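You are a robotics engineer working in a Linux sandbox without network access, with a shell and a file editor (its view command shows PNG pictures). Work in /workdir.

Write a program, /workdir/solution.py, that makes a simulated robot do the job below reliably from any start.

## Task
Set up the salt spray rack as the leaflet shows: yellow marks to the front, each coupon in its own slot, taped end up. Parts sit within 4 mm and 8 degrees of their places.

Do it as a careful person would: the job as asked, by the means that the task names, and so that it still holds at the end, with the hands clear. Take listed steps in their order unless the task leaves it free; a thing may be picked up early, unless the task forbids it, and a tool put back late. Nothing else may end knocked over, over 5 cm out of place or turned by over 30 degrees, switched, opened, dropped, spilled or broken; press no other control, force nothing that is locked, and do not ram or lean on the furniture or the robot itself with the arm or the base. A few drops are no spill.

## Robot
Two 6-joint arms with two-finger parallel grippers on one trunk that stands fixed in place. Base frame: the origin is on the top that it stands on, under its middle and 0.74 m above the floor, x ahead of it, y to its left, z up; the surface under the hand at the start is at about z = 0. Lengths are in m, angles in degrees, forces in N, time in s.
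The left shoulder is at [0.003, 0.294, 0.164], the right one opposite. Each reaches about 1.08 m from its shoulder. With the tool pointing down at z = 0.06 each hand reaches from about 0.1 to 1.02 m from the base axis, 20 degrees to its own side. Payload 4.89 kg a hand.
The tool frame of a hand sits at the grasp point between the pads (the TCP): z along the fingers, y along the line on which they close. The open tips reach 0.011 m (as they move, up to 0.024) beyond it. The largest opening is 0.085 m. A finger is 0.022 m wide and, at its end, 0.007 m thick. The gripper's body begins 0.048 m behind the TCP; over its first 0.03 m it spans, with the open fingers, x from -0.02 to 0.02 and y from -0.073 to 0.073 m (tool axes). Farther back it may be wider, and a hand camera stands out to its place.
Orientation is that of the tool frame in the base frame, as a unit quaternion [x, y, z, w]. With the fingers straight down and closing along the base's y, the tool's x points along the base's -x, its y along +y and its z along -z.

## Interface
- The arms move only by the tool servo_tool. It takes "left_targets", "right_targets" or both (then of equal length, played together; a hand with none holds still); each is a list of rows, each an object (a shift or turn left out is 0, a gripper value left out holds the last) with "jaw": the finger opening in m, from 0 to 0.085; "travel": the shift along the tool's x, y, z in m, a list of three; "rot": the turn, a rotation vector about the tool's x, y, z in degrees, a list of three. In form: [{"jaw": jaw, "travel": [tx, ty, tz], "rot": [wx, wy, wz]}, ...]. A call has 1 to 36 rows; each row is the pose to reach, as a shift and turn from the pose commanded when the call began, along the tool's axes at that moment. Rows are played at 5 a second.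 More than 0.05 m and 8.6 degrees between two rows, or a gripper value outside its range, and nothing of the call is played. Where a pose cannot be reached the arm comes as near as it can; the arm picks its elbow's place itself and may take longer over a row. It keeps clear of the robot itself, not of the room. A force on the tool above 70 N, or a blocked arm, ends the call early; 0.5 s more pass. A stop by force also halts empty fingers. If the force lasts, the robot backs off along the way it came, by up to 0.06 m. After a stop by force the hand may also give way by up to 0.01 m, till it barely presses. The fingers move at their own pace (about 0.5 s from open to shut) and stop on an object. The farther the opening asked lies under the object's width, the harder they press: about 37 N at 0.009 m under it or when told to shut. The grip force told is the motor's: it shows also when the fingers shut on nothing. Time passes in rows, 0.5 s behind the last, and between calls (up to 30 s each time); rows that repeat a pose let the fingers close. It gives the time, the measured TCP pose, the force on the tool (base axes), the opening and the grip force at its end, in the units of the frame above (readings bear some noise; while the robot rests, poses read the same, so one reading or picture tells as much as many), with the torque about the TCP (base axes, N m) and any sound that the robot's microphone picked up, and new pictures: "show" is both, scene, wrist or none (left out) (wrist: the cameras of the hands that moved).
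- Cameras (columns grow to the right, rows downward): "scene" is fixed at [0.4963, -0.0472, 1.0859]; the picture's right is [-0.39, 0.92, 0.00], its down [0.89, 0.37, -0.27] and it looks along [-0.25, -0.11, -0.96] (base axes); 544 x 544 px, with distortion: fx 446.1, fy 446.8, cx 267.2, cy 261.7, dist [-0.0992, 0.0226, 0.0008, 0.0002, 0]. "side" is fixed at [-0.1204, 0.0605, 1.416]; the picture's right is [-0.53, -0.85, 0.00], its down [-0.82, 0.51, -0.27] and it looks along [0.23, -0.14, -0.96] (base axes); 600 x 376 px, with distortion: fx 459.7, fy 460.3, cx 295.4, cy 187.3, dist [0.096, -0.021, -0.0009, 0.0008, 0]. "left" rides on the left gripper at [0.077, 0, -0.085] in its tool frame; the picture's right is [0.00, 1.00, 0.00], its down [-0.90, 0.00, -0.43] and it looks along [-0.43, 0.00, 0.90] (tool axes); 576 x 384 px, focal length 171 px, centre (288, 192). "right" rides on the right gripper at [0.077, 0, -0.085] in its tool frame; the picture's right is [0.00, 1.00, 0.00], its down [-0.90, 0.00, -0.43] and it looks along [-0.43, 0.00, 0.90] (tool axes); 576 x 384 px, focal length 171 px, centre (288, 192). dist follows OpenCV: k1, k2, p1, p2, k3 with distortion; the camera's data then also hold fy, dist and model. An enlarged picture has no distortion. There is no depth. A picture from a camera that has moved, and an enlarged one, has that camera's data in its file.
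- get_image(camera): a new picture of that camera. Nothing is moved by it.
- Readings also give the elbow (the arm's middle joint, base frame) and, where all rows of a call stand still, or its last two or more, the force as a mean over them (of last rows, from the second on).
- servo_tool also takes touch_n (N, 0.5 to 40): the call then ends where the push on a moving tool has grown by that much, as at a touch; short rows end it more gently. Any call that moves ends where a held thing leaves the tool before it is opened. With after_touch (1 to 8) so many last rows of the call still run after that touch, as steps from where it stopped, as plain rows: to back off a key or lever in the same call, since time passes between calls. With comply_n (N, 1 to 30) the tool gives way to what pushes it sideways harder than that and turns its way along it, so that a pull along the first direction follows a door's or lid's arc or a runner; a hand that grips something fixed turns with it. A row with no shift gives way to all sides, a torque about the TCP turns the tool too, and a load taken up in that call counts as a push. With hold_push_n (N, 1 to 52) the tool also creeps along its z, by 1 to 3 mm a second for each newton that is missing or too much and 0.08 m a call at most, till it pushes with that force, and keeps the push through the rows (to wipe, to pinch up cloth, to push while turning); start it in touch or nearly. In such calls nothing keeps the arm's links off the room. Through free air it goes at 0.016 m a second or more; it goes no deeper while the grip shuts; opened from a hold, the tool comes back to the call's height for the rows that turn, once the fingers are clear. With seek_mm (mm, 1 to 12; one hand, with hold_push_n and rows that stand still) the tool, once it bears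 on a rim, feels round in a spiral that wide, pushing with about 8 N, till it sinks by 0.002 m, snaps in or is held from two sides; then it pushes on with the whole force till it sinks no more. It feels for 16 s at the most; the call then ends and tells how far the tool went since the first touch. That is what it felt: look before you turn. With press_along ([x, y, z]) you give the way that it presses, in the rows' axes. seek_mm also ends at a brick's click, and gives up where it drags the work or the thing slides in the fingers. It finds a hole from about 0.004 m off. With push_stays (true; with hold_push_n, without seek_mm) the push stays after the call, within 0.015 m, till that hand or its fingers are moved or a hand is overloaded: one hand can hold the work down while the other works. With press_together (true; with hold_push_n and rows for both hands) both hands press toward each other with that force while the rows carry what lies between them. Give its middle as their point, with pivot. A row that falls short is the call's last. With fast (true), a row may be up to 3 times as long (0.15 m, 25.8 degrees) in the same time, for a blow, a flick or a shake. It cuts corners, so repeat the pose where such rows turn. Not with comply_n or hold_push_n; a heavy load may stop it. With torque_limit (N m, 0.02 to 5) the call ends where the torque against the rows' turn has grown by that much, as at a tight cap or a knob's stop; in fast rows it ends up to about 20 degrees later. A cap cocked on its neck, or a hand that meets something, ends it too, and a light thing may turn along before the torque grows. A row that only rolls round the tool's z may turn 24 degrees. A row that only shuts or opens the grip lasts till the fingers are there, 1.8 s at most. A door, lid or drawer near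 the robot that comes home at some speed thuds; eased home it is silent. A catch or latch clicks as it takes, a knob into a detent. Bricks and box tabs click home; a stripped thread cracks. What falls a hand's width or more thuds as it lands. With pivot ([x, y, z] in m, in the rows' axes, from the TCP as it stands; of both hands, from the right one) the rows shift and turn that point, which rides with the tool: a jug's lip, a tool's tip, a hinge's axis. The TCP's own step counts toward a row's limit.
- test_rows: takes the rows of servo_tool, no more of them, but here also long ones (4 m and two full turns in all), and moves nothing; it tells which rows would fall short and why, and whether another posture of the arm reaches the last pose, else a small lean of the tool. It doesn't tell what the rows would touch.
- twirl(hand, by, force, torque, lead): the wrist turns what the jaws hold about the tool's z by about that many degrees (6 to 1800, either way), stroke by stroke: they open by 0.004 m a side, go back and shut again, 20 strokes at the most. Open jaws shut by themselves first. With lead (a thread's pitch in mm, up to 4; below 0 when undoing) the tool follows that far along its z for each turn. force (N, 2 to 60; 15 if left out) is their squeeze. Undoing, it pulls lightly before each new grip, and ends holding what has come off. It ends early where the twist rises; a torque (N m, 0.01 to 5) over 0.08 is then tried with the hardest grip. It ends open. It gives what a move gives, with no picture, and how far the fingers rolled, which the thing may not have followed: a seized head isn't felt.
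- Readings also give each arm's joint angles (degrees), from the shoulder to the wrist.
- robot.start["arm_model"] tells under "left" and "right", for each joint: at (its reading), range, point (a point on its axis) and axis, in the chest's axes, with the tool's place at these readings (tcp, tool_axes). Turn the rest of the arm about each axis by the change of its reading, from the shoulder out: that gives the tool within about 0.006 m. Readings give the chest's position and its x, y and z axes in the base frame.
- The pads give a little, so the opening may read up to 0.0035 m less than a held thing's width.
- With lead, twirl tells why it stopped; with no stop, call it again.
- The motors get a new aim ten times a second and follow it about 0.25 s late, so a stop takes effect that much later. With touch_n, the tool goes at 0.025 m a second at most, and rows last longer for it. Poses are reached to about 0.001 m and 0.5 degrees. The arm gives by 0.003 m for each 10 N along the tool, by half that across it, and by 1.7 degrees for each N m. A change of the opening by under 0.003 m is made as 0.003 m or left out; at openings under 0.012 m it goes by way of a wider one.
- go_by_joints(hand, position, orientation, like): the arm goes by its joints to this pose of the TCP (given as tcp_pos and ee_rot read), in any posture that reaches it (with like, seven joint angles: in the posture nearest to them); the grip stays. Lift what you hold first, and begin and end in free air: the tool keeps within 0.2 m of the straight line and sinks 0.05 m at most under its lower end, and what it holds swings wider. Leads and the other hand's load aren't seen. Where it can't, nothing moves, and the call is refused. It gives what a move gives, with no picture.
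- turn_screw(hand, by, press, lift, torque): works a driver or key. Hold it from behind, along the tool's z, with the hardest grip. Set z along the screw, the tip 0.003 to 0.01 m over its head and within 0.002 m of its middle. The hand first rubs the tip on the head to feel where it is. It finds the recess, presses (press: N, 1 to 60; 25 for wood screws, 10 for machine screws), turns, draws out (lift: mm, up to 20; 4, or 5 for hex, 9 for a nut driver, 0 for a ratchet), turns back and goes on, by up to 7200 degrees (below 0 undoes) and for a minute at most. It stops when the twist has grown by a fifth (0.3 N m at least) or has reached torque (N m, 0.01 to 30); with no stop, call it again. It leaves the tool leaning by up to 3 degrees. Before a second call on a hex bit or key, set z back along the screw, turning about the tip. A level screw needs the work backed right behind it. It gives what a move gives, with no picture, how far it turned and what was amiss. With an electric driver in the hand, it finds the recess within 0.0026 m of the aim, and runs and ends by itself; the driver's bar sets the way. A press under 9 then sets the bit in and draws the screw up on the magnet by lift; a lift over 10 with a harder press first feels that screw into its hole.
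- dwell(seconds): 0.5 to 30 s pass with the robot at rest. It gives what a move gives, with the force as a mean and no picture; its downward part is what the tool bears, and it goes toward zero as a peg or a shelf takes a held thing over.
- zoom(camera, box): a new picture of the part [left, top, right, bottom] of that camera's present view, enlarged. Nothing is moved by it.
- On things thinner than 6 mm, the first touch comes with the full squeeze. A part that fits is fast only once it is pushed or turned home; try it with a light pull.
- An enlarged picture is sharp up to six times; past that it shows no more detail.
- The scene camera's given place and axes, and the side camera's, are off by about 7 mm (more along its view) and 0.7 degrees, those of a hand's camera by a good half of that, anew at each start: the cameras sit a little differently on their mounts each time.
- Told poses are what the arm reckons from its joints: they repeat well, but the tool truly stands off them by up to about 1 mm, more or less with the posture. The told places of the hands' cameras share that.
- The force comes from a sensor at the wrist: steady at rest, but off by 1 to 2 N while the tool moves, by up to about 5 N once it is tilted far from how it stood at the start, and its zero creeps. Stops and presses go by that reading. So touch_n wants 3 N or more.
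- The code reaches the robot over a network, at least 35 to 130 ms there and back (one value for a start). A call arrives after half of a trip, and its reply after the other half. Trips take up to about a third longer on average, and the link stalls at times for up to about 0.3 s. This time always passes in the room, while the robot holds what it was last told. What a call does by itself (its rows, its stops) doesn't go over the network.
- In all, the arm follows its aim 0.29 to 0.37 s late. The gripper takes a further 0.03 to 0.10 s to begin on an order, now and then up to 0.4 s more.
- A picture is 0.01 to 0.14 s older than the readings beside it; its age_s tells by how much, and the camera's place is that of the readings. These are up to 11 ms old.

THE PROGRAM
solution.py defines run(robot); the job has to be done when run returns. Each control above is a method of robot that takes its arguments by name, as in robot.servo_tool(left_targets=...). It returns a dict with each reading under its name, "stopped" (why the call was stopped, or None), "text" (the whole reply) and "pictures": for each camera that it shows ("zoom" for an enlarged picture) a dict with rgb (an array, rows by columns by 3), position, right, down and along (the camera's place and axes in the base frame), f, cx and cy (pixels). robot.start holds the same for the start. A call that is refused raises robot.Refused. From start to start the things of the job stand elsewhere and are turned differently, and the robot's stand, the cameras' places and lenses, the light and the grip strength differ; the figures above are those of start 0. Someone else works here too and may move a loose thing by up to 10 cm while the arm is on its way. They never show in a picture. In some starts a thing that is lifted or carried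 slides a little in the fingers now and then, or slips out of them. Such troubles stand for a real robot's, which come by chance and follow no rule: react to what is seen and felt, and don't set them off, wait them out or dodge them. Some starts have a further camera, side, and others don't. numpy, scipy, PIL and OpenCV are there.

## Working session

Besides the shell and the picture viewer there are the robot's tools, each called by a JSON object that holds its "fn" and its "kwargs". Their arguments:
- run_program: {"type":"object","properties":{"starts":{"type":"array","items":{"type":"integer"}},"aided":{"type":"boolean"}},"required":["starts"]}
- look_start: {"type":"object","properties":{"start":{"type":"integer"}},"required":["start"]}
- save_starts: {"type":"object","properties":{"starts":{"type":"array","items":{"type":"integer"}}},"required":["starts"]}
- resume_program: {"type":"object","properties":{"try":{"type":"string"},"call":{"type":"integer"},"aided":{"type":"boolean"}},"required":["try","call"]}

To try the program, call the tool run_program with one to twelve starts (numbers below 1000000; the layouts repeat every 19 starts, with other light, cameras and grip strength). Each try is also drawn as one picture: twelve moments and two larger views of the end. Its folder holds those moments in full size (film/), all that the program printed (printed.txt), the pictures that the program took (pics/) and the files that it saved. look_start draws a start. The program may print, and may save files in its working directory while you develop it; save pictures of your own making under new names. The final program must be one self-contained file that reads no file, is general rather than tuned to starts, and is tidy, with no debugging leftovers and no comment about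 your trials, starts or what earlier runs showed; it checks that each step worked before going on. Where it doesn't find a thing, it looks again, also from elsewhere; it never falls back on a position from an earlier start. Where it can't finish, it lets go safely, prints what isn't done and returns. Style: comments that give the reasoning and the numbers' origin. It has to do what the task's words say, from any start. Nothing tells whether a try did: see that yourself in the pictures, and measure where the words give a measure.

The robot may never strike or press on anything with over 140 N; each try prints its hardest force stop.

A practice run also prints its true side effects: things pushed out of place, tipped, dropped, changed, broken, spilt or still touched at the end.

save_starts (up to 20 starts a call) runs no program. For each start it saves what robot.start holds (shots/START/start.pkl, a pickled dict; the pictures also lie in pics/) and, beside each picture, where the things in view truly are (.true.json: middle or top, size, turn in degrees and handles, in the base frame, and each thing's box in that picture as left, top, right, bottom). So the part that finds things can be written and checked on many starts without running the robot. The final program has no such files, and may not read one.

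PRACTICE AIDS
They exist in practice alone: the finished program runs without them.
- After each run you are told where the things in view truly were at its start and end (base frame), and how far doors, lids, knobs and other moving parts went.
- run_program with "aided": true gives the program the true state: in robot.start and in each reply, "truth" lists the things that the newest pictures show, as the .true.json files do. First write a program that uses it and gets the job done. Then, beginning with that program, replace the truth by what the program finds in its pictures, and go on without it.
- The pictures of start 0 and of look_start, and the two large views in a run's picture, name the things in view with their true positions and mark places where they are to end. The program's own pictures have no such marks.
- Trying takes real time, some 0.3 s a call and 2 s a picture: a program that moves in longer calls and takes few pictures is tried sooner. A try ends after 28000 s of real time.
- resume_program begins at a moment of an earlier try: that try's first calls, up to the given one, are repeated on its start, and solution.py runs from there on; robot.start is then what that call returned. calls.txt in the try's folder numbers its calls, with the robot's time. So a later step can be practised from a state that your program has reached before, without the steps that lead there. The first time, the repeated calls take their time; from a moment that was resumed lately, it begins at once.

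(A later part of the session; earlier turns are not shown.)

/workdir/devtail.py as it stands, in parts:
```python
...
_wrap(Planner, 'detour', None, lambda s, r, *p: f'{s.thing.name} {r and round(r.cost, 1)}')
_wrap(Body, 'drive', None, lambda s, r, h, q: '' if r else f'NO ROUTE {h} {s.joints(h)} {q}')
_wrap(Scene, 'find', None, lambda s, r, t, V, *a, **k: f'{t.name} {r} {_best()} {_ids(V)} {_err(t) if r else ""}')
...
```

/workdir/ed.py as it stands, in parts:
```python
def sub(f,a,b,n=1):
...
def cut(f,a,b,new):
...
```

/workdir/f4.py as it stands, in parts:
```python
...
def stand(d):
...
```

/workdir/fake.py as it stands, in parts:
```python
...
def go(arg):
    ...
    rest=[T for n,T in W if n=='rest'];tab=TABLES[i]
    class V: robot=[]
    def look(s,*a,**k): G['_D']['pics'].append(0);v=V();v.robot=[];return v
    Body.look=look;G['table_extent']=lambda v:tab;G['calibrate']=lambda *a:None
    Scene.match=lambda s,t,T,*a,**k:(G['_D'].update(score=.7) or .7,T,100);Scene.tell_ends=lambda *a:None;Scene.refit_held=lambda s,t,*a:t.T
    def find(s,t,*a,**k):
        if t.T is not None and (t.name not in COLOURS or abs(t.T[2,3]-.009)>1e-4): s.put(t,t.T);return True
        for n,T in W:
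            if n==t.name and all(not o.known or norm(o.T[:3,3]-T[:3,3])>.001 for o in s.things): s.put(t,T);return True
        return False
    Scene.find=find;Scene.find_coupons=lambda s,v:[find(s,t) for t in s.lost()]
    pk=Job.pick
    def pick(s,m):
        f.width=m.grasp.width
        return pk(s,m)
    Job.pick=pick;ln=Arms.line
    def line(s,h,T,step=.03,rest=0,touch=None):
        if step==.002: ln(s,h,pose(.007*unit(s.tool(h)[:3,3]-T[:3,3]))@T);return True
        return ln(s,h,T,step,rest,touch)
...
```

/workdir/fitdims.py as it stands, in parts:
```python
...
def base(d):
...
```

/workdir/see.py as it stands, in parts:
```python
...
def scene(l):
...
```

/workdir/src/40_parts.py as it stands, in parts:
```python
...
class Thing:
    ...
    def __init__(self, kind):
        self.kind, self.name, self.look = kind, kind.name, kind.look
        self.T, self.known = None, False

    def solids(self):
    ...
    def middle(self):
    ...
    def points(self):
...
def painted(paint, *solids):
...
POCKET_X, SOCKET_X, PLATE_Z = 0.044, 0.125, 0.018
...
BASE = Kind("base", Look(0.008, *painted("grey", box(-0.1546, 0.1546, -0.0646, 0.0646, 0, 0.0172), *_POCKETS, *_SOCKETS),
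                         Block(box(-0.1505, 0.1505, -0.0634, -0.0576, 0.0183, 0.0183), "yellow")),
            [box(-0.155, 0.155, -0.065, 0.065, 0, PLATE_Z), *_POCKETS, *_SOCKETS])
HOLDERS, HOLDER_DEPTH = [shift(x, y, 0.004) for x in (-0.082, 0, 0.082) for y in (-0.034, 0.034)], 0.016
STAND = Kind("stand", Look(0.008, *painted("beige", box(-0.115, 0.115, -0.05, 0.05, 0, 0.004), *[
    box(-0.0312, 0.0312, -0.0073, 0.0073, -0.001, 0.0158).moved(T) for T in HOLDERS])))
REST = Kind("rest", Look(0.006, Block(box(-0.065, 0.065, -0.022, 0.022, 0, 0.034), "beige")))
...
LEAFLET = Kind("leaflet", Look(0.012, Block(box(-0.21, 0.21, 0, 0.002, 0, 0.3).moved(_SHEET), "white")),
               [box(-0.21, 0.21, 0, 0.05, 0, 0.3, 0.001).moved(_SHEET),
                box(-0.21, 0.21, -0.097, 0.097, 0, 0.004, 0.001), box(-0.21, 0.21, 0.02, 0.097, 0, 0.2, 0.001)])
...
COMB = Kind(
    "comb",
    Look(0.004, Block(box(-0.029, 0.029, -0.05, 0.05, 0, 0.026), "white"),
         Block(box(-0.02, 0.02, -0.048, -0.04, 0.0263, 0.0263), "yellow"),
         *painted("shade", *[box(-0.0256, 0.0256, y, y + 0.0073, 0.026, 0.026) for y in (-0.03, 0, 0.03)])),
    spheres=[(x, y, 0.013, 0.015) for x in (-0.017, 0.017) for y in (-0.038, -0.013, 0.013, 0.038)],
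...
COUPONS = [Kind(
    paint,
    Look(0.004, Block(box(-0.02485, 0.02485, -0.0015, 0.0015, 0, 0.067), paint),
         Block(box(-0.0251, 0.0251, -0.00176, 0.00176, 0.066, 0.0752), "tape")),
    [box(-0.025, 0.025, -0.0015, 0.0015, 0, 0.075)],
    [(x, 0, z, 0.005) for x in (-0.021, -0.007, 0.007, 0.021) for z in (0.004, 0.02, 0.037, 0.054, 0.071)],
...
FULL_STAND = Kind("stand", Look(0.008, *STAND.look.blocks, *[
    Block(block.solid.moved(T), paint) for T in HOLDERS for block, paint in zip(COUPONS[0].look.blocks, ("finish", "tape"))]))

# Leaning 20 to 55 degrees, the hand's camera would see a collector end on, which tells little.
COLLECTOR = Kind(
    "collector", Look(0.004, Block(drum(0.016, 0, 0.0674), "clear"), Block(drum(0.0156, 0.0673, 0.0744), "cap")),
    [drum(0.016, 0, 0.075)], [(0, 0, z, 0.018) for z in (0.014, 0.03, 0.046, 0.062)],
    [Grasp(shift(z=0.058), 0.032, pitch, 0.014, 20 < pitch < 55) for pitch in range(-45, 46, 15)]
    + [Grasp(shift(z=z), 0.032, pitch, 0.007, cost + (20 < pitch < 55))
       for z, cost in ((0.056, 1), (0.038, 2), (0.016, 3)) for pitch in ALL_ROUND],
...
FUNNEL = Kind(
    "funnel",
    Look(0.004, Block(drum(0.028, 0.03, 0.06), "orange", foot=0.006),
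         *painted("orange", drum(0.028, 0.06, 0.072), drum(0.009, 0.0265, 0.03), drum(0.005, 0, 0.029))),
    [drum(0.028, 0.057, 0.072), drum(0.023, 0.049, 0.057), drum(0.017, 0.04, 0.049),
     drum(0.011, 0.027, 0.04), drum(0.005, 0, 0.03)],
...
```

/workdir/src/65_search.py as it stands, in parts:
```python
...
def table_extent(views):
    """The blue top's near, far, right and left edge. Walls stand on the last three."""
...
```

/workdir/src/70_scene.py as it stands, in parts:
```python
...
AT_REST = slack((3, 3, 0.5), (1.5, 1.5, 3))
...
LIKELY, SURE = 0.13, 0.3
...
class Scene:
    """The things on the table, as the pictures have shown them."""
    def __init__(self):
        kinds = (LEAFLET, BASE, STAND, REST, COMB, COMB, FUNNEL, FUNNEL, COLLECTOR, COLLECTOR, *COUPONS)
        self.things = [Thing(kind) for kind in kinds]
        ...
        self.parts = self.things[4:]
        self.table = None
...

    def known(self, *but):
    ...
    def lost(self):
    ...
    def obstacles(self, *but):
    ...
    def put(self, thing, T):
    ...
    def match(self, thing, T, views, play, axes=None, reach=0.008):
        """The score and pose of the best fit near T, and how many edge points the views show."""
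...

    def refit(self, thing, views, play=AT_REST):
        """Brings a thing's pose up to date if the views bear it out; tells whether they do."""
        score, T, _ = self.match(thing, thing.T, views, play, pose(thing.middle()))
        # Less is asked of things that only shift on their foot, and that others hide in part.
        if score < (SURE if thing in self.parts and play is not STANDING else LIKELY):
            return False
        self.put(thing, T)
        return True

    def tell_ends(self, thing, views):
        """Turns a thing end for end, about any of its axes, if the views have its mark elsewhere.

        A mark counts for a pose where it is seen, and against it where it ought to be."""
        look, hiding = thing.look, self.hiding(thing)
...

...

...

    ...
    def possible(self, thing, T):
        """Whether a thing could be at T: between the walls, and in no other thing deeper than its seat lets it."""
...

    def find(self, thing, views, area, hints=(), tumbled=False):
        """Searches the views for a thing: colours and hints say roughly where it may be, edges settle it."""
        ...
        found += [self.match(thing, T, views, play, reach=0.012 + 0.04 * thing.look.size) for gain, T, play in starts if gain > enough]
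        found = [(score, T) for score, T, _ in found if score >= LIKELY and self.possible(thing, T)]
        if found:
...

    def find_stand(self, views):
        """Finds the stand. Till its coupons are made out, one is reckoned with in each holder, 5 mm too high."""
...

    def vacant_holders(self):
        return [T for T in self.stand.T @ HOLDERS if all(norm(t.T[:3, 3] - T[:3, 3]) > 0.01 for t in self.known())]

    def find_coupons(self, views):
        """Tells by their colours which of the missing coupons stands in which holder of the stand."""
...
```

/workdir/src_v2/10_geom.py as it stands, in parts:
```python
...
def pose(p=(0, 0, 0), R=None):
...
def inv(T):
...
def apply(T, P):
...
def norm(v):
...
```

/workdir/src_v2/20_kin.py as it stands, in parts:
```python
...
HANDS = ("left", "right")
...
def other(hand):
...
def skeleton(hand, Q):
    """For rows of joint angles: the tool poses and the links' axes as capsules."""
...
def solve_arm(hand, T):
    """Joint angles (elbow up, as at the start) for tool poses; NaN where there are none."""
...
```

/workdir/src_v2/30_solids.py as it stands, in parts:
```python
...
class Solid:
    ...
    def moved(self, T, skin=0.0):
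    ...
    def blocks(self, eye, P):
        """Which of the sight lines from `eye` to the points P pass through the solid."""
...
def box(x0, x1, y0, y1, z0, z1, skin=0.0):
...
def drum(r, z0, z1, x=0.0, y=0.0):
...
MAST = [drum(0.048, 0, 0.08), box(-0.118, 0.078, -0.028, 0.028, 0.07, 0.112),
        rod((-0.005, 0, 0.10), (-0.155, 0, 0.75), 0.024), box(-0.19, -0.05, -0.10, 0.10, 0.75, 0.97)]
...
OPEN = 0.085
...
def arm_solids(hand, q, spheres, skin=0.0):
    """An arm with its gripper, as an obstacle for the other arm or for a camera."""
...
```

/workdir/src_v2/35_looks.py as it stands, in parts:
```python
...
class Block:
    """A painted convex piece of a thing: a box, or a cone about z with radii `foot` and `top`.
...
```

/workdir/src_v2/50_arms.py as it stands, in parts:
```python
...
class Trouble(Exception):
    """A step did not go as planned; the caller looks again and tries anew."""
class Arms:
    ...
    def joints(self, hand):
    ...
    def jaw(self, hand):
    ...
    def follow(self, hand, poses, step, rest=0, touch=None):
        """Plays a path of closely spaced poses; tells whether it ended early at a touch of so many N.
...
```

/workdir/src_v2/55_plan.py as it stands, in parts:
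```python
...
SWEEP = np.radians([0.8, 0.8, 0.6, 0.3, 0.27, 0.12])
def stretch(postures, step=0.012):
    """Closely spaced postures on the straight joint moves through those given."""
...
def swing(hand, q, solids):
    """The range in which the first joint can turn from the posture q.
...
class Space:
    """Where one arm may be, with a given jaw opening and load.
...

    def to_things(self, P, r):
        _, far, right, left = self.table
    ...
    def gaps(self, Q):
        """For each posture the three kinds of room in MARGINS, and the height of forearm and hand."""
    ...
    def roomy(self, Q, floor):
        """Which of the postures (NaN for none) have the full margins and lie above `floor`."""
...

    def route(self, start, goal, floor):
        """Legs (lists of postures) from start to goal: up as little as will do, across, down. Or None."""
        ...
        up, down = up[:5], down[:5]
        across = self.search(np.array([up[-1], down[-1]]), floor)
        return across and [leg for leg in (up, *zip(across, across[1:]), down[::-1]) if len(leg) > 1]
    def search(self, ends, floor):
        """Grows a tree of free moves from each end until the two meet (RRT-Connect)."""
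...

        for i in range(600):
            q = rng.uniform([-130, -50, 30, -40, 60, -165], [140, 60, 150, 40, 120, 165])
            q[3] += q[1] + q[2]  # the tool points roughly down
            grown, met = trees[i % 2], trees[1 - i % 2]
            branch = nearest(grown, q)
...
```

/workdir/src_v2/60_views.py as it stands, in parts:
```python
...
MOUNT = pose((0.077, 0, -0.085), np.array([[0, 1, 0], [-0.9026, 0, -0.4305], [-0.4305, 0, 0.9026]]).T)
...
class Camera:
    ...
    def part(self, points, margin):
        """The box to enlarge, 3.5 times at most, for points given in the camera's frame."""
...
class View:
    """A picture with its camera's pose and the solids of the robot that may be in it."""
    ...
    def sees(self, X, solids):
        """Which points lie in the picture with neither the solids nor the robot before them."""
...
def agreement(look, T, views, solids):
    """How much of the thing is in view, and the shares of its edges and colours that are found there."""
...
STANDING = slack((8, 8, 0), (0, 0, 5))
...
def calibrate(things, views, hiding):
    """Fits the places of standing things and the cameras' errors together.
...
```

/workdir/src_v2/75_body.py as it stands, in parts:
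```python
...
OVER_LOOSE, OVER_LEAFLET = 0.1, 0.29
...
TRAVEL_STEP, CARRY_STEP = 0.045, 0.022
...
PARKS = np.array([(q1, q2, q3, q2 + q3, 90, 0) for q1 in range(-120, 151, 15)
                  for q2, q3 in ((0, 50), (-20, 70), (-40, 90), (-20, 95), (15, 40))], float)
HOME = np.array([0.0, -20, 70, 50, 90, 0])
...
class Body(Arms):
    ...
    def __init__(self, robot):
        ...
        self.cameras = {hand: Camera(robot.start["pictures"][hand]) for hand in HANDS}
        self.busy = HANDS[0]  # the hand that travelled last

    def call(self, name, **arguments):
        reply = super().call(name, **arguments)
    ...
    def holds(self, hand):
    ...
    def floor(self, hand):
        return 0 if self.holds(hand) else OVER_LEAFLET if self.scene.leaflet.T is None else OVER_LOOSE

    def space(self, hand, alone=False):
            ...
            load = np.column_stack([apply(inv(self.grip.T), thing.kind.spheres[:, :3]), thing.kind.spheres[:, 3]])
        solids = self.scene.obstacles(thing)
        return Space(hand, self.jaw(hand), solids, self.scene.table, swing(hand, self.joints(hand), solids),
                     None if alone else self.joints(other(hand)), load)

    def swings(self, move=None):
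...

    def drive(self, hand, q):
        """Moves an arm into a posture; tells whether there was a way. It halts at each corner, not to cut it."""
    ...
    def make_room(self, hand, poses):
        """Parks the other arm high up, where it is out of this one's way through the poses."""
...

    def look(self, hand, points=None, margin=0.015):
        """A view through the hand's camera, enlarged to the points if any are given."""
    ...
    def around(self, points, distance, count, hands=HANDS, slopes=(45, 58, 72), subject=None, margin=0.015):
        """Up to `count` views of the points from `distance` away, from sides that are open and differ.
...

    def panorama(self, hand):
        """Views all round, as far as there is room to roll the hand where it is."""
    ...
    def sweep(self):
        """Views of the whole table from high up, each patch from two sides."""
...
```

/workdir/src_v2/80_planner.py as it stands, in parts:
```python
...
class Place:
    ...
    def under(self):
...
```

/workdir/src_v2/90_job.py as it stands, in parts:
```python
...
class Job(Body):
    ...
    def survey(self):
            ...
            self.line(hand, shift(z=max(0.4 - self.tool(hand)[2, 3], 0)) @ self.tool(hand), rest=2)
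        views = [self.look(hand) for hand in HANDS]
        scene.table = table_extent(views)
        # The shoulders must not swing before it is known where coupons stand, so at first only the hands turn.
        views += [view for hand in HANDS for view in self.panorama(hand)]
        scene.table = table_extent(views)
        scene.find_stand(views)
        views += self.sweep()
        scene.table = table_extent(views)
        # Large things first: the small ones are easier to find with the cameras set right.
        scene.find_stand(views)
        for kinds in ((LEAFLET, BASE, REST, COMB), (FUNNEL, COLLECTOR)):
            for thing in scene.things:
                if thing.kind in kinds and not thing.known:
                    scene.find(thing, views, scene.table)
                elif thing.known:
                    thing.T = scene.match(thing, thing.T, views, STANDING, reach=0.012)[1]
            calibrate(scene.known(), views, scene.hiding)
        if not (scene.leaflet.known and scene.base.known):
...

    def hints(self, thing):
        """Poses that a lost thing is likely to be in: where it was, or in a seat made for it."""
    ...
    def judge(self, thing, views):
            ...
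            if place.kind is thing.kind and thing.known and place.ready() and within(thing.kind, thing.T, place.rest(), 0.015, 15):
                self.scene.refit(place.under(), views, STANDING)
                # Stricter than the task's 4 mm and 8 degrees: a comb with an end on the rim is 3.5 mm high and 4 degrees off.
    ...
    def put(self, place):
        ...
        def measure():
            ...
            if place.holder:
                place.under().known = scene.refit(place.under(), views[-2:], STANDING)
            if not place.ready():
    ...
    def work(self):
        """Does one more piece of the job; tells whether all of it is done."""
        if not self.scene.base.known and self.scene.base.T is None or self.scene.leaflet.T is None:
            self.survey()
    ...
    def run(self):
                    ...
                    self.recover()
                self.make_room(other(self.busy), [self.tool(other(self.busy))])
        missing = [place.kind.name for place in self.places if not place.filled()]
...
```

```bash
cd /workdir && export OMP_NUM_THREADS=1 && python3 - <<'E'
from ed import *
# things
sub('40_parts.py','''        self.kind, self.name, self.look = kind, kind.name, kind.look
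        self.T, self.known = None, False
''','''        self.kind, self.name = kind, kind.name
        self.T, self.known = None, False

    @property
    def look(self):
        return self.kind.look
''')
sub('40_parts.py','''zip(COUPONS[0].look.blocks, ("finish", "tape"))]))
''','''zip(COUPONS[0].look.blocks, ("finish", "tape"))]),
    [box(-0.115, 0.115, -0.05, 0.05, 0, 0.079, 0.005)])
''')
sub('40_parts.py','''                         Block(box(-0.1505, 0.1505, -0.0634, -0.0576, 0.0183, 0.0183), "yellow")),''','''                         *painted("grey", *[drum(0.0168, 0.0341, 0.0341, x) for x in (-SOCKET_X, SOCKET_X)]),
                         Block(box(-0.1505, 0.1505, -0.0634, -0.0576, 0.0183, 0.0183), "yellow")),''')
# scene
sub('70_scene.py','kinds = (LEAFLET, BASE, STAND, REST,','kinds = (LEAFLET, BASE, FULL_STAND, REST,')
sub('70_scene.py','''def find(self, thing, views, area, hints=(), tumbled=False):''','''def find(self, thing, views, area, hints=(), tumbled=False, least=LIKELY):''')
sub('70_scene.py','if score >= LIKELY and self.possible(thing, T)]','if score >= least and self.possible(thing, T)]')
cut('70_scene.py','    def find_stand(','    def vacant_holders','''    def take_stock(self, views):
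        """Finds all but the coupons, and with that how the cameras truly sit.

        Till they are set right all scores are low, so the things that are hardest to mistake come first."""
        others = (LEAFLET, BASE, FULL_STAND, REST, COMB, FUNNEL, COLLECTOR)
        for kinds, least in (((FUNNEL,), 0.08), ((LEAFLET, BASE), LIKELY), (others, 0.2), (others, 0.25)):
            things = [thing for thing in self.things if thing.kind in kinds]
            for thing in things:
                thing.known = thing.known and self.match(thing, thing.T, views, None)[0] >= least
            for thing in things:
                if not thing.known and not self.find(thing, views, self.table, least=least):
                    thing.T = None
            calibrate(self.known(), views, self.hiding)

''')
cut('70_scene.py','    def find_coupons(',None,'''    def sort_coupons(self, views):
        """Tells by their colours which coupon stands in which holder of the stand."""
        self.stand.kind = STAND
        coupons, spots = [t for t in self.things if t.kind in COUPONS], list(self.stand.T @ HOLDERS)
        hiding = [self.hiding(None) + [s.moved(beside) for beside in spots if beside is not T for s in COUPONS[0].solids]
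                  for T in spots]
        suits = [[agreement(t.look, T, views, solids)[2] for T, solids in zip(spots, hiding)] for t in coupons]
        for i, j in zip(*linear_sum_assignment(suits, maximize=True)):
            self.put(coupons[i], spots[j])
        for coupon in coupons:
            coupon.known = self.refit(coupon, views)
''')
cut('70_scene.py','    def refit(self','    def tell_ends','''    def refit(self, thing, views, play=AT_REST):
        """Brings a thing's pose up to date if the views bear it out; tells whether they do.

        Lines that run side by side are easily mistaken, so it stays near its pose unless one farther off is clearly better."""
        near, far = (self.match(thing, thing.T, views, play, pose(thing.middle()), reach) for reach in (0.002, 0.008))
        score, T, _ = far if far[0] > 1.2 * near[0] else near
        # Less is asked of things that only shift on their foot, and that others hide in part.
        if score < (SURE if thing in self.parts and play is not None else LIKELY):
            return False
        self.put(thing, T)
        return True

''')
# body
sub('75_body.py','''        self.busy = HANDS[0]  # the hand that travelled last
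''','''        self.busy = HANDS[0]  # the hand that travelled last
        self.may_swing = False  # not before it has been seen what stands near the shoulders
''')
sub('75_body.py','OVER_LEAFLET if self.scene.leaflet.T is None else OVER_LOOSE','OVER_LOOSE if self.scene.leaflet.known else OVER_LEAFLET')
sub('75_body.py','''        solids = self.scene.obstacles(thing)
        return Space(hand, self.jaw(hand), solids, self.scene.table, swing(hand, self.joints(hand), solids),
                     None if alone else self.joints(other(hand)), load)
''','''        solids, q = self.scene.obstacles(thing), self.joints(hand)
        return Space(hand, self.jaw(hand), solids, self.scene.table,
                     swing(hand, q, solids) if self.may_swing else (q[0] - 0.5, q[0] + 0.5),
                     None if alone else self.joints(other(hand)), load)
''')
cut('75_body.py','    def drive(self','    def look(self','''    def drive(self, hand, q, detours=True):
        """Moves an arm into a posture; tells whether there was a way. It halts at each corner, not to cut it."""
        legs = self.space(hand).route(self.joints(hand), q, self.floor(hand), detours)
        for leg in legs or []:
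            self.follow(hand, skeleton(hand, stretch(leg, 0.004))[0], CARRY_STEP if self.holds(hand) else TRAVEL_STEP,
                        rest=2 * (leg is legs[-1]))
        return bool(legs)

    def parks(self, hand, poses):
        """Postures, best first, in which the other arm is high up and lets this one into the poses."""
        idle, now = other(hand), self.joints(other(hand))
        goals = solve_arm(hand, poses)
        goals = goals[~np.isnan(goals[:, 0])]
        Q = np.vstack([goals, stretch([self.joints(hand), *goals], 0.08)])

        def room(q):
            return Space(hand, OPEN, [], self.scene.table, neighbour=q).gaps(Q)[:, 2]

        wanted = np.minimum(room(None), 0.03) - 0.005
        if np.all(room(now) >= wanted) and self.tool(idle)[2, 3] > 0.33:
            return [now]
        space = self.space(idle, alone=True)
        parks = np.unique(space.swung(PARKS + [0, 0, 0, 0, 0, now[5]]), axis=0)
        parks = [(room(q), q) for q in parks[space.roomy(parks, OVER_LEAFLET)]]
        parks.sort(key=lambda park: (max(np.max(wanted - park[0]), 0), norm((park[1] - now) * SWEEP)))
        return [q for rooms, q in parks if rooms[0] > -0.004][:6]

    def park(self, hand, postures):
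        return any(np.array_equal(q, self.joints(hand)) or self.drive(hand, q, detours)
                   for detours, count in ((False, 6), (True, 2)) for q in postures[:count])

    def travel(self, hand, T, then=()):
        """Takes a hand to the pose T, with room for the poses that come `then`; tells whether it got there."""
        q = solve_arm(hand, T)[0]
        if np.isnan(q).any():
            return False
        if self.holds(other(hand)):  # that arm is to stay as it is
            return self.drive(hand, q)
        self.busy = hand
        for turn_home in ((), (hand, other(hand), hand)):  # if the arms bar each other, both draw back first
            for arm in turn_home:
                self.drive(arm, self.space(arm).swung(HOME + [0, 0, 0, 0, 0, self.joints(arm)[5]]))
            parks = self.parks(hand, [T, *then])
            if not parks:
                break
            if self.park(other(hand), parks) and self.drive(hand, q):
                return True
        return False

''')
cut('75_body.py','    def panorama(',None,'''    def sweep(self, times=2, views=()):
        """Adds views from high up until each spot of the table has been seen so many times, or cannot be."""
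        near, far, right, left = self.scene.table
        X = np.stack(np.meshgrid(np.arange(near + 0.02, far, 0.05), np.arange(right + 0.02, left, 0.05), 0.03), -1).reshape(-1, 3)
        views, things, offers = list(views), self.scene.leaflet.solids() if self.scene.leaflet.known else [], []

        def worth(eye, seen):  # beyond half a metre things get too small
            return seen * np.minimum(0.5 / norm(X - eye), 1) ** 2

        for hand in HANDS:
            space = self.space(hand, alone=True)
            Q = space.draw(self.scene.rng, 1500)
            Q = Q[np.abs(skeleton(hand, Q)[0][:, 2, 3] - 0.37) < 0.12]
            fixed = things + MAST + arm_solids(other(hand), self.joints(other(hand)), [], 0.01)[:3]
            for q in Q[space.roomy(Q, self.floor(hand))][:120]:
                tool = skeleton(hand, q)[0][0]
                eye, (x, y, z) = (tool @ MOUNT)[:3, 3], apply(inv(tool @ MOUNT), X).T
                seen = (np.abs(x) < z) & (y > -z) & (y < 0.15 * z)  # the part of the picture above the fingers
                for s in fixed + arm_solids(hand, q, [], 0.01)[:5]:
                    seen[seen] = ~s.blocks(eye, X[seen])
                offers.append((hand, q, tool, eye, worth(eye, seen)))
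        need = times - sum(worth(view.T[:3, 3], view.sees(X, things)) for view in views) + np.zeros(len(X))
        for _ in range(16):
            gains = [np.minimum(need.clip(0), offer[4]).sum() for offer in offers]
            if max(gains, default=0) < 6:
                break
            hand, _, tool, eye, shown = offers.pop(np.argmax([gain / (2 + norm((q - self.joints(h)) * SWEEP) + (h != self.busy))
                                                              for gain, (h, q, *_) in zip(gains, offers)]))
            if self.travel(hand, tool):
                views.append(self.look(hand, X[shown > 0], 0.03))
                need -= worth(eye, views[-1].sees(X, things))
                offers = [offer for offer in offers if norm(offer[3] - eye) > 0.06]
        return views
''')
sub('55_plan.py','''    def to_things(self''','''    def swung(self, Q):
        """The postures, with the first joint turned no farther than it can be."""
        Q = np.array(Q, float)
        Q[..., 0] = np.clip(Q[..., 0], self.swing[0] + 0.5, self.swing[1] - 0.5)
        return Q

    def draw(self, rng, count):
        """Random postures in which the tool points roughly down."""
        Q = rng.uniform([-130, -50, 30, -40, 55, -165], [140, 60, 150, 40, 125, 165], (count, 6))
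        Q[:, 3] += Q[:, 1] + Q[:, 2]
        return self.swung(Q)

    def to_things(self''')
sub('55_plan.py','''        for i in range(600):
            q = rng.uniform([-130, -50, 30, -40, 60, -165], [140, 60, 150, 40, 120, 165])
            q[3] += q[1] + q[2]  # the tool points roughly down
''','''        for i, q in enumerate(self.draw(rng, 600)):
''')
sub('55_plan.py','def route(self, start, goal, floor):','def route(self, start, goal, floor, detours):')
sub('55_plan.py','''        across = self.search(np''','''        across = detours and self.search(np''')
# job
cut('90_job.py','        views = [self.look(hand) for hand in HANDS]','    def hints(','''        views = [self.look(hand) for hand in HANDS]
        for times in (2, 3):
            scene.table = table_extent(views)
            views = self.sweep(times, views)
            scene.table = table_extent(views)
            scene.take_stock(views)
            self.may_swing = True
        for thing in (scene.leaflet, scene.base, scene.stand):
            if not thing.known:
                raise Trouble(f"the {thing.name} is not in view")
        close = [view for hand in HANDS[::-1] for thing in (scene.base, scene.stand)
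                 for view in self.around(thing.points(), 0.32, 2, [hand], subject=thing, margin=0.05)]
        calibrate(scene.known(), views + close, scene.hiding)
        scene.tell_ends(scene.base, close)
        scene.sort_coupons(close)

''')
sub('90_job.py','if not self.scene.base.known and self.scene.base.T is None or self.scene.leaflet.T is None:','if self.scene.stand.kind is FULL_STAND:')
sub('90_job.py','self.make_room(other(self.busy), [self.tool(other(self.busy))])','self.park(self.busy, self.parks(other(self.busy), [self.tool(other(self.busy))]))')
sub('90_job.py','self.scene.refit(place.under(), views, STANDING)','self.scene.refit(place.under(), views, None)')
sub('90_job.py','scene.refit(place.under(), views[-2:], STANDING)','scene.refit(place.under(), views[-2:], None)')
s=open('devtail.py').read().replace("lambda s, r, h, q: '' if r else","lambda s, r, h, q, d=True: '' if r or not d else");open('devtail.py','w').write(s)
s=open('fake.py').read()
s=s.replace("    class V: robot=[]\n    def look(s,*a,**k): G['_D']['pics'].append(0);v=V();v.robot=[];return v\n","""    def look(s,h,points=None,margin=.015):
        G['_D']['pics'].append(0);c=s.cameras[h];T=s.tool(h)@MOUNT;b=c.part(None if points is None else apply(inv(T),points),margin);z=576/(b[2]-b[0])
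        p=dict(f=171*z,cx=(288-b[0])*z,cy=(192-b[1])*z,right=T[:3,0],down=T[:3,1],along=T[:3,2],rgb=np.zeros((384,576,3),'u1'))
        return View(p,c,s.tool(h),arm_solids(h,s.joints(h),[],.01)[:-1]+MAST+arm_solids(other(h),s.joints(other(h)),[],.01))
""").replace("Scene.find=find;Scene.find_coupons=lambda s,v:[find(s,t) for t in s.lost()]","Scene.find=find;Scene.sort_coupons=lambda s,v:(setattr(s.stand,'kind',STAND),[find(s,t) for t in s.lost()])")
open('fake.py','w').write(s)
E
./mk.sh devtail.py && time python3 fake.py 2 9 14 16 17 0 2>&1 | cut -c1-230; grep -h "survey ->\|find -> leaflet" v/fake{2,9,14,16,17,0}_0.txt | cut -c1-150
```

```text
2118 solution.py
9 0 22s 498 comb:l1.5 comb:l2.0 red:r1.0 purp:r1.9 nick:r0.9 blac:l7.4 gree:r0.6 bras:r0.8 coll:r0.3 coll:r2.7 funn:r0.4 funn:r0.5 [] NOROUTE
2 0 26s 489 comb:r2.0 comb:l3.4 red:r0.5 purp:r0.6 nick:r0.7 blac:r5.8F bras:r0.4 gree:r0.5 coll:r0.3 coll:r1.0 funn:l0.4 funn:r0.8 [] NOROUTE
16 0 18s 495 comb:l1.6 comb:l1.8 red:r0.5 purp:r0.6 nick:r1.7 blac:r5.4F bras:r0.5 gree:r0.5 coll:r0.3 coll:r2.9 funn:r0.4 funn:r0.9 [] NOROUTE
14 0 30s 700 comb:r1.9 comb:l2.0 purp:r1.0 red:r1.3 nick:r6.5F blac:r8.0F gree:r0.4 bras:r1.1 coll:r0.4 coll:l0.9 funn:r0.7 funn:l1.1 [] NOROUTE
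17 0 25s 561 comb:r2.1 comb:l6.0 purp:l1.9 blac:l8.5D red:l3.7 blac:r6.7F nick:r8.8F gree:r0.5 bras:r6.5F coll:r0.5 coll:r1.1 funn:r0.3 funn:r0.3 [] NOROUTE
0 0 20s 495 comb:r1.6 comb:r2.2 red:r0.5 purp:r0.7 blac:r0.7 nick:r0.8 gree:r0.6 bras:r0.6 coll:l0.4 coll:r0.9 funn:l0.3 funn:l2.0 [] NOROUTE
 133.9  survey -> table [-0.05, 0.695, -0.67, 0.535] left [0. 0. 0. 0. 0. 0.] right [0. 0. 0. 0. 0. 0.]
 159.6  survey -> table [-0.05, 0.745, -0.635, 0.71] left [0. 0. 0. 0. 0. 0.] right [0. 0. 0. 0. 0. 0.]
 171.4  survey -> table [-0.05, 0.69, -0.575, 0.76] left [0. 0. 0. 0. 0. 0.] right [0. 0. 0. 0. 0. 0.]
 157.0  survey -> table [-0.05, 0.755, -0.73, 0.59] left [0. 0. 0. 0. 0. 0.] right [0. 0. 0. 0. 0. 0.]
 148.0  survey -> table [-0.05, 0.755, -0.525, 0.825] left [0. 0. 0. 0. 0. 0.] right [0. 0. 0. 0. 0. 0.]
 169.0  survey -> table [-0.05, 0.69, -0.775, 0.56] left [0. 0. 0. 0. 0. 0.] right [0. 0. 0. 0. 0. 0.]
real	1m13.464s
user	2m22.546s
sys	0m0.623s
```

```bash
cd /workdir; ls; wc -l src/*.py; cat mk.sh; cat devtail.py
```

```text
E12r.pkl
aid1.py
chk.py
chk2.py
chk3.py
chk4.py
col1.py
dbg1.py
dbg2.py
dev.py
devtail.py
e1.py
e1fit.pkl
e2.py
e3.py
e4.py
e4b.py
e5.py
ed.py
exp_common.py
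f2.py
f3.py
f4.py
fake.py
feas.py
fitdims.py
lf.py
lg.sh
looks_tmp.py
mk.sh
mont.py
nr.py
nr2.py
paints.pkl
pf.py
pf2.py
pics
runs
see.py
see2.py
shots
solution.py
src
src_old
src_v2
start0
sv.py
t1.py
t10.py
t11.py
t12.py
t13.py
t14.py
t15.py
t16.py
t2.py
t3.py
t4.py
t5.py
t6.py
t7.py
t8.py
t9.pkl
t9.py
tab.py
tables.pkl
v
vd.py
why.py
    86 src/10_geom.py
    73 src/20_kin.py
   135 src/30_solids.py
    46 src/33_paints.py
    83 src/35_looks.py
   149 src/40_parts.py
    74 src/50_arms.py
   163 src/55_plan.py
   236 src/60_views.py
   103 src/65_search.py
   173 src/70_scene.py
   202 src/75_body.py
   130 src/80_planner.py
   354 src/90_job.py
  2007 total
#!/bin/bash
# mk.sh [extra files]: builds solution.py
cd /workdir && cat src/*.py "$@" > solution.py && python3 -c "import ast;ast.parse(open('solution.py').read())" && wc -l solution.py


# ======================= development only: logging and injected mishaps =======================
import pickle as _pk, time as _tm, traceback as _tb, os as _os
np.set_printoptions(precision=1, suppress=True, linewidth=200)
_D = dict(job=None, depth=0, truth={}, pics=[], t0=_tm.time())
_LOG = open(_os.environ.get('DEVLOG', 'log.txt'), 'w')
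def _say(*a):
    j = _D['job']; print(f"{j.state['time_s']:6.1f}", ' ' * _D['depth'], *a, file=_LOG, flush=True)
def _kn(n):
    for k in [c.name for c in COUPONS]:
        if n.startswith(k + ' '): return k
    return [k for k in ('stand', 'comb', 'collector', 'rest', 'funnel', 'base', 'leaflet') if k in n][0]
def _err(t):
    if t.T is None: return 'none'
    s = f"{np.round(t.middle() * 1e3).astype(int).tolist()} tilt {angle(t.T[:3, 2], UP):.0f} yaw {yaw_of(t.T):.0f}"
    c = _D['truth'].get(t.name)
    if c:
        x = min(c, key=lambda x: norm(np.array(x['centre']) - t.middle()))
        s += f" ERR {(t.middle() - x['centre']) * 1e3} true tilt {x['tilt']} yaw {x['yaw']:.0f}"
    return s
def _wrap(cls, name, before=None, after=None):
    f = getattr(cls, name)
    def g(self, *a, **k):
        if before: _say(name, before(self, *a, **k)); _D['depth'] += 1
        t = _tm.process_time()
        try: r = f(self, *a, **k)
        finally:
            if before: _D['depth'] -= 1
        if after:
            s = after(self, r, *a, **k)
            if s: _say(name, '->', s, f'[{_tm.process_time() - t:.0f}s]' if _tm.process_time() - t > 2 else '')
        return r
    setattr(cls, name, g)
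_call = Arms.call
def _call2(self, name, **k):
    r = _call(self, name, **k); _D['n'] = _D.get('n', 0) + 1
    if r.get('truth'):
        tr = {}
        for x in r['truth']: tr.setdefault(_kn(x['name']), []).append(x)
        _D['truth'] = tr
    if r.get('stopped') and 'as was asked' not in r['stopped']: _say('STOP', r['stopped'], f"call {_D['n']}")
    if 'heard' in r.get('text', ''): _say('HEARD', r['text'].split('heard')[1][:30].split('\n')[0])
    return r
Arms.call = _call2
_look = Body.look
def _look2(self, hand, *a, **k):
    v = _look(self, hand, *a, **k); v.id = len(_D['pics'])
    p = {n: x for n, x in self.state['pictures']['zoom'].items()}
    if 'rgb' in p and p['rgb'].size > 100: p['jpg'] = cv2.imencode('.jpg', p.pop('rgb'), [1, 97, cv2.IMWRITE_JPEG_SAMPLING_FACTOR, cv2.IMWRITE_JPEG_SAMPLING_FACTOR_444])[1]
    c = self.cameras[hand]
    _D['pics'].append(dict(hand=hand, T=self.tool(hand), w=self.jaw(hand), q={h: self.joints(h) for h in HANDS}, pic=p, truth=_D['truth'], call=_D['n'],
                           cam=(c.error, c.gain), things=[(t.T, t.known) for t in self.scene.things], table=self.scene.table))
    return v
Body.look = _look2
_ids = lambda V: str([getattr(v, 'id', -1) for v in V])
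_match = Scene.match
def _match2(self, *a, **k):
    r = _match(self, *a, **k); _D['score'] = r[0]; _D['best'] = max(_D.get('best', 0), r[0]); return r
Scene.match = _match2
def _best():
    b = _D.get('best', 0); _D['best'] = 0; return f'{b:.2f}'
def _cams(j): return ' '.join(f"{h} {np.r_[c.error[:3, 3] * 1e3, rotvec(c.error)]}" for h, c in j.cameras.items())
_wrap(Job, 'survey', lambda s: '', lambda s, r: f"table {s.scene.table.round(3).tolist()} {_cams(s)}\n" + '\n'.join(f'          {t.name} {t.known} {_err(t)}' for t in s.scene.things))
_wrap(Job, 'search', lambda s, t: f"{t.name} call {_D['n']}", lambda s, r, t: f'{r} {_err(t)}')
_wrap(Job, 'inspect', lambda s, t: t.name, lambda s, r, t: f'{r} {_err(t)}')
_wrap(Job, 'pick', lambda s, m: f"{m.thing.name} {m.hand} cost {m.cost:.1f} g{m.thing.kind.grasps.index(m.grasp)} w{m.grasp.width * 1e3:.0f} lean {angle(m.pick[:3, 2], -UP):.0f}/{angle(m.put[:3, 2], -UP):.0f} {'' if m.place in s.places else 'DETOUR'} call {_D['n']}", lambda s, r, m: '' if r else 'REPLAN')
_wrap(Job, 'put', lambda s, p: f"{p.kind.name} {'' if p in s.places else 'ASIDE'} call {_D['n']}", lambda s, r, p: 'filled' if p.filled() else 'NOT FILLED' if p in s.places else '')
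_wrap(Job, 'recover', lambda s: f"call {_D['n']}")
_wrap(Job, 'check', lambda s: '', lambda s, r: f'{r} lost {[t.name for t in s.scene.lost()]}')
_wrap(Planner, 'detour', None, lambda s, r, *p: f'{s.thing.name} {r and round(r.cost, 1)}')
_wrap(Body, 'drive', None, lambda s, r, h, q, d=True: '' if r or not d else f'NO ROUTE {h} {s.joints(h)} {q}')
_wrap(Scene, 'find', None, lambda s, r, t, V, *a, **k: f'{t.name} {r} {_best()} {_ids(V)} {_err(t) if r else ""}')
_wrap(Scene, 'refit', None, lambda s, r, t, V, *a, **k: f"{t.name} {'ok' if r else 'FAILED'} {_D['score']:.2f} {_ids(V)} {_err(t)}" + _best()[:0])
_review = Scene.review
def _review2(self, V, X):
    k = self.known(); _review(self, V, X); _best()
    g = [t.name for t in k if not t.known]
    if g: _say('GONE', g, _ids(V))
Scene.review = _review2
_held = Scene.refit_held
def _held2(self, t, tool, v):
    _best(); T0 = t.T; T = _held(self, t, tool, v)
    if T is None: _say('held NOT SEEN', _best(), _ids([v])); return T
    t.T = T; d = (t.middle() - apply(T0, t.look.centre)) @ tool[:3, :3] * 1e3
    _say('held', _best(), _ids([v]), 'SLID' if norm(d) > 3 else '', d, rotvec(inv(tool) @ T @ inv(T0) @ tool), _err(t).partition('ERR')[2]); return T
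Scene.refit_held = _held2
_judge = Job.judge
def _judge2(self, t, V):
    T = t.T; r = _judge(self, t, V)
    near = [p for p in self.places if p.kind is t.kind and p.ready() and norm(p.rest()[:3, 3] - T[:3, 3]) < .02]
    if near: _say('judge', r, (apply(T, t.look.centre) - apply(near[0].rest(), t.look.centre)) * 1e3, f'{offset(t.kind, T, near[0].rest())[1]:.1f}')
    return r
Job.judge = _judge2
_line = Arms.line
def _line2(self, hand, T, step=.03, rest=0, touch=None):
    r = _line(self, hand, T, step, rest, touch)
    if touch and (r or step < .003): _say('TOUCH' if step > .003 else 'insert', r, 'short by', f'{norm(self.tool(hand)[:3, 3] - T[:3, 3]) * 1e3:.1f}', f"call {_D['n']}")
    return r
Arms.line = _line2
_init = Trouble.__init__
def _init2(self, m): _init(self, m); _say('TROUBLE', m)
Trouble.__init__ = _init2

def run(robot):
    j = _D['job'] = Job(robot); _D['n'] = 0
    if 'inject' in globals(): inject(j)
    try: j.run()
    except Exception: _tb.print_exc(limit=-4); _say(_tb.format_exc())
    _say('END', f"calls {_D['n']} pics {len(_D['pics'])} cpu {_tm.process_time():.0f} real {_tm.time() - _D['t0']:.0f}")
    if 'DEVLOG' not in _os.environ: _pk.dump(_D['pics'], open('log.pkl', 'wb'))
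```

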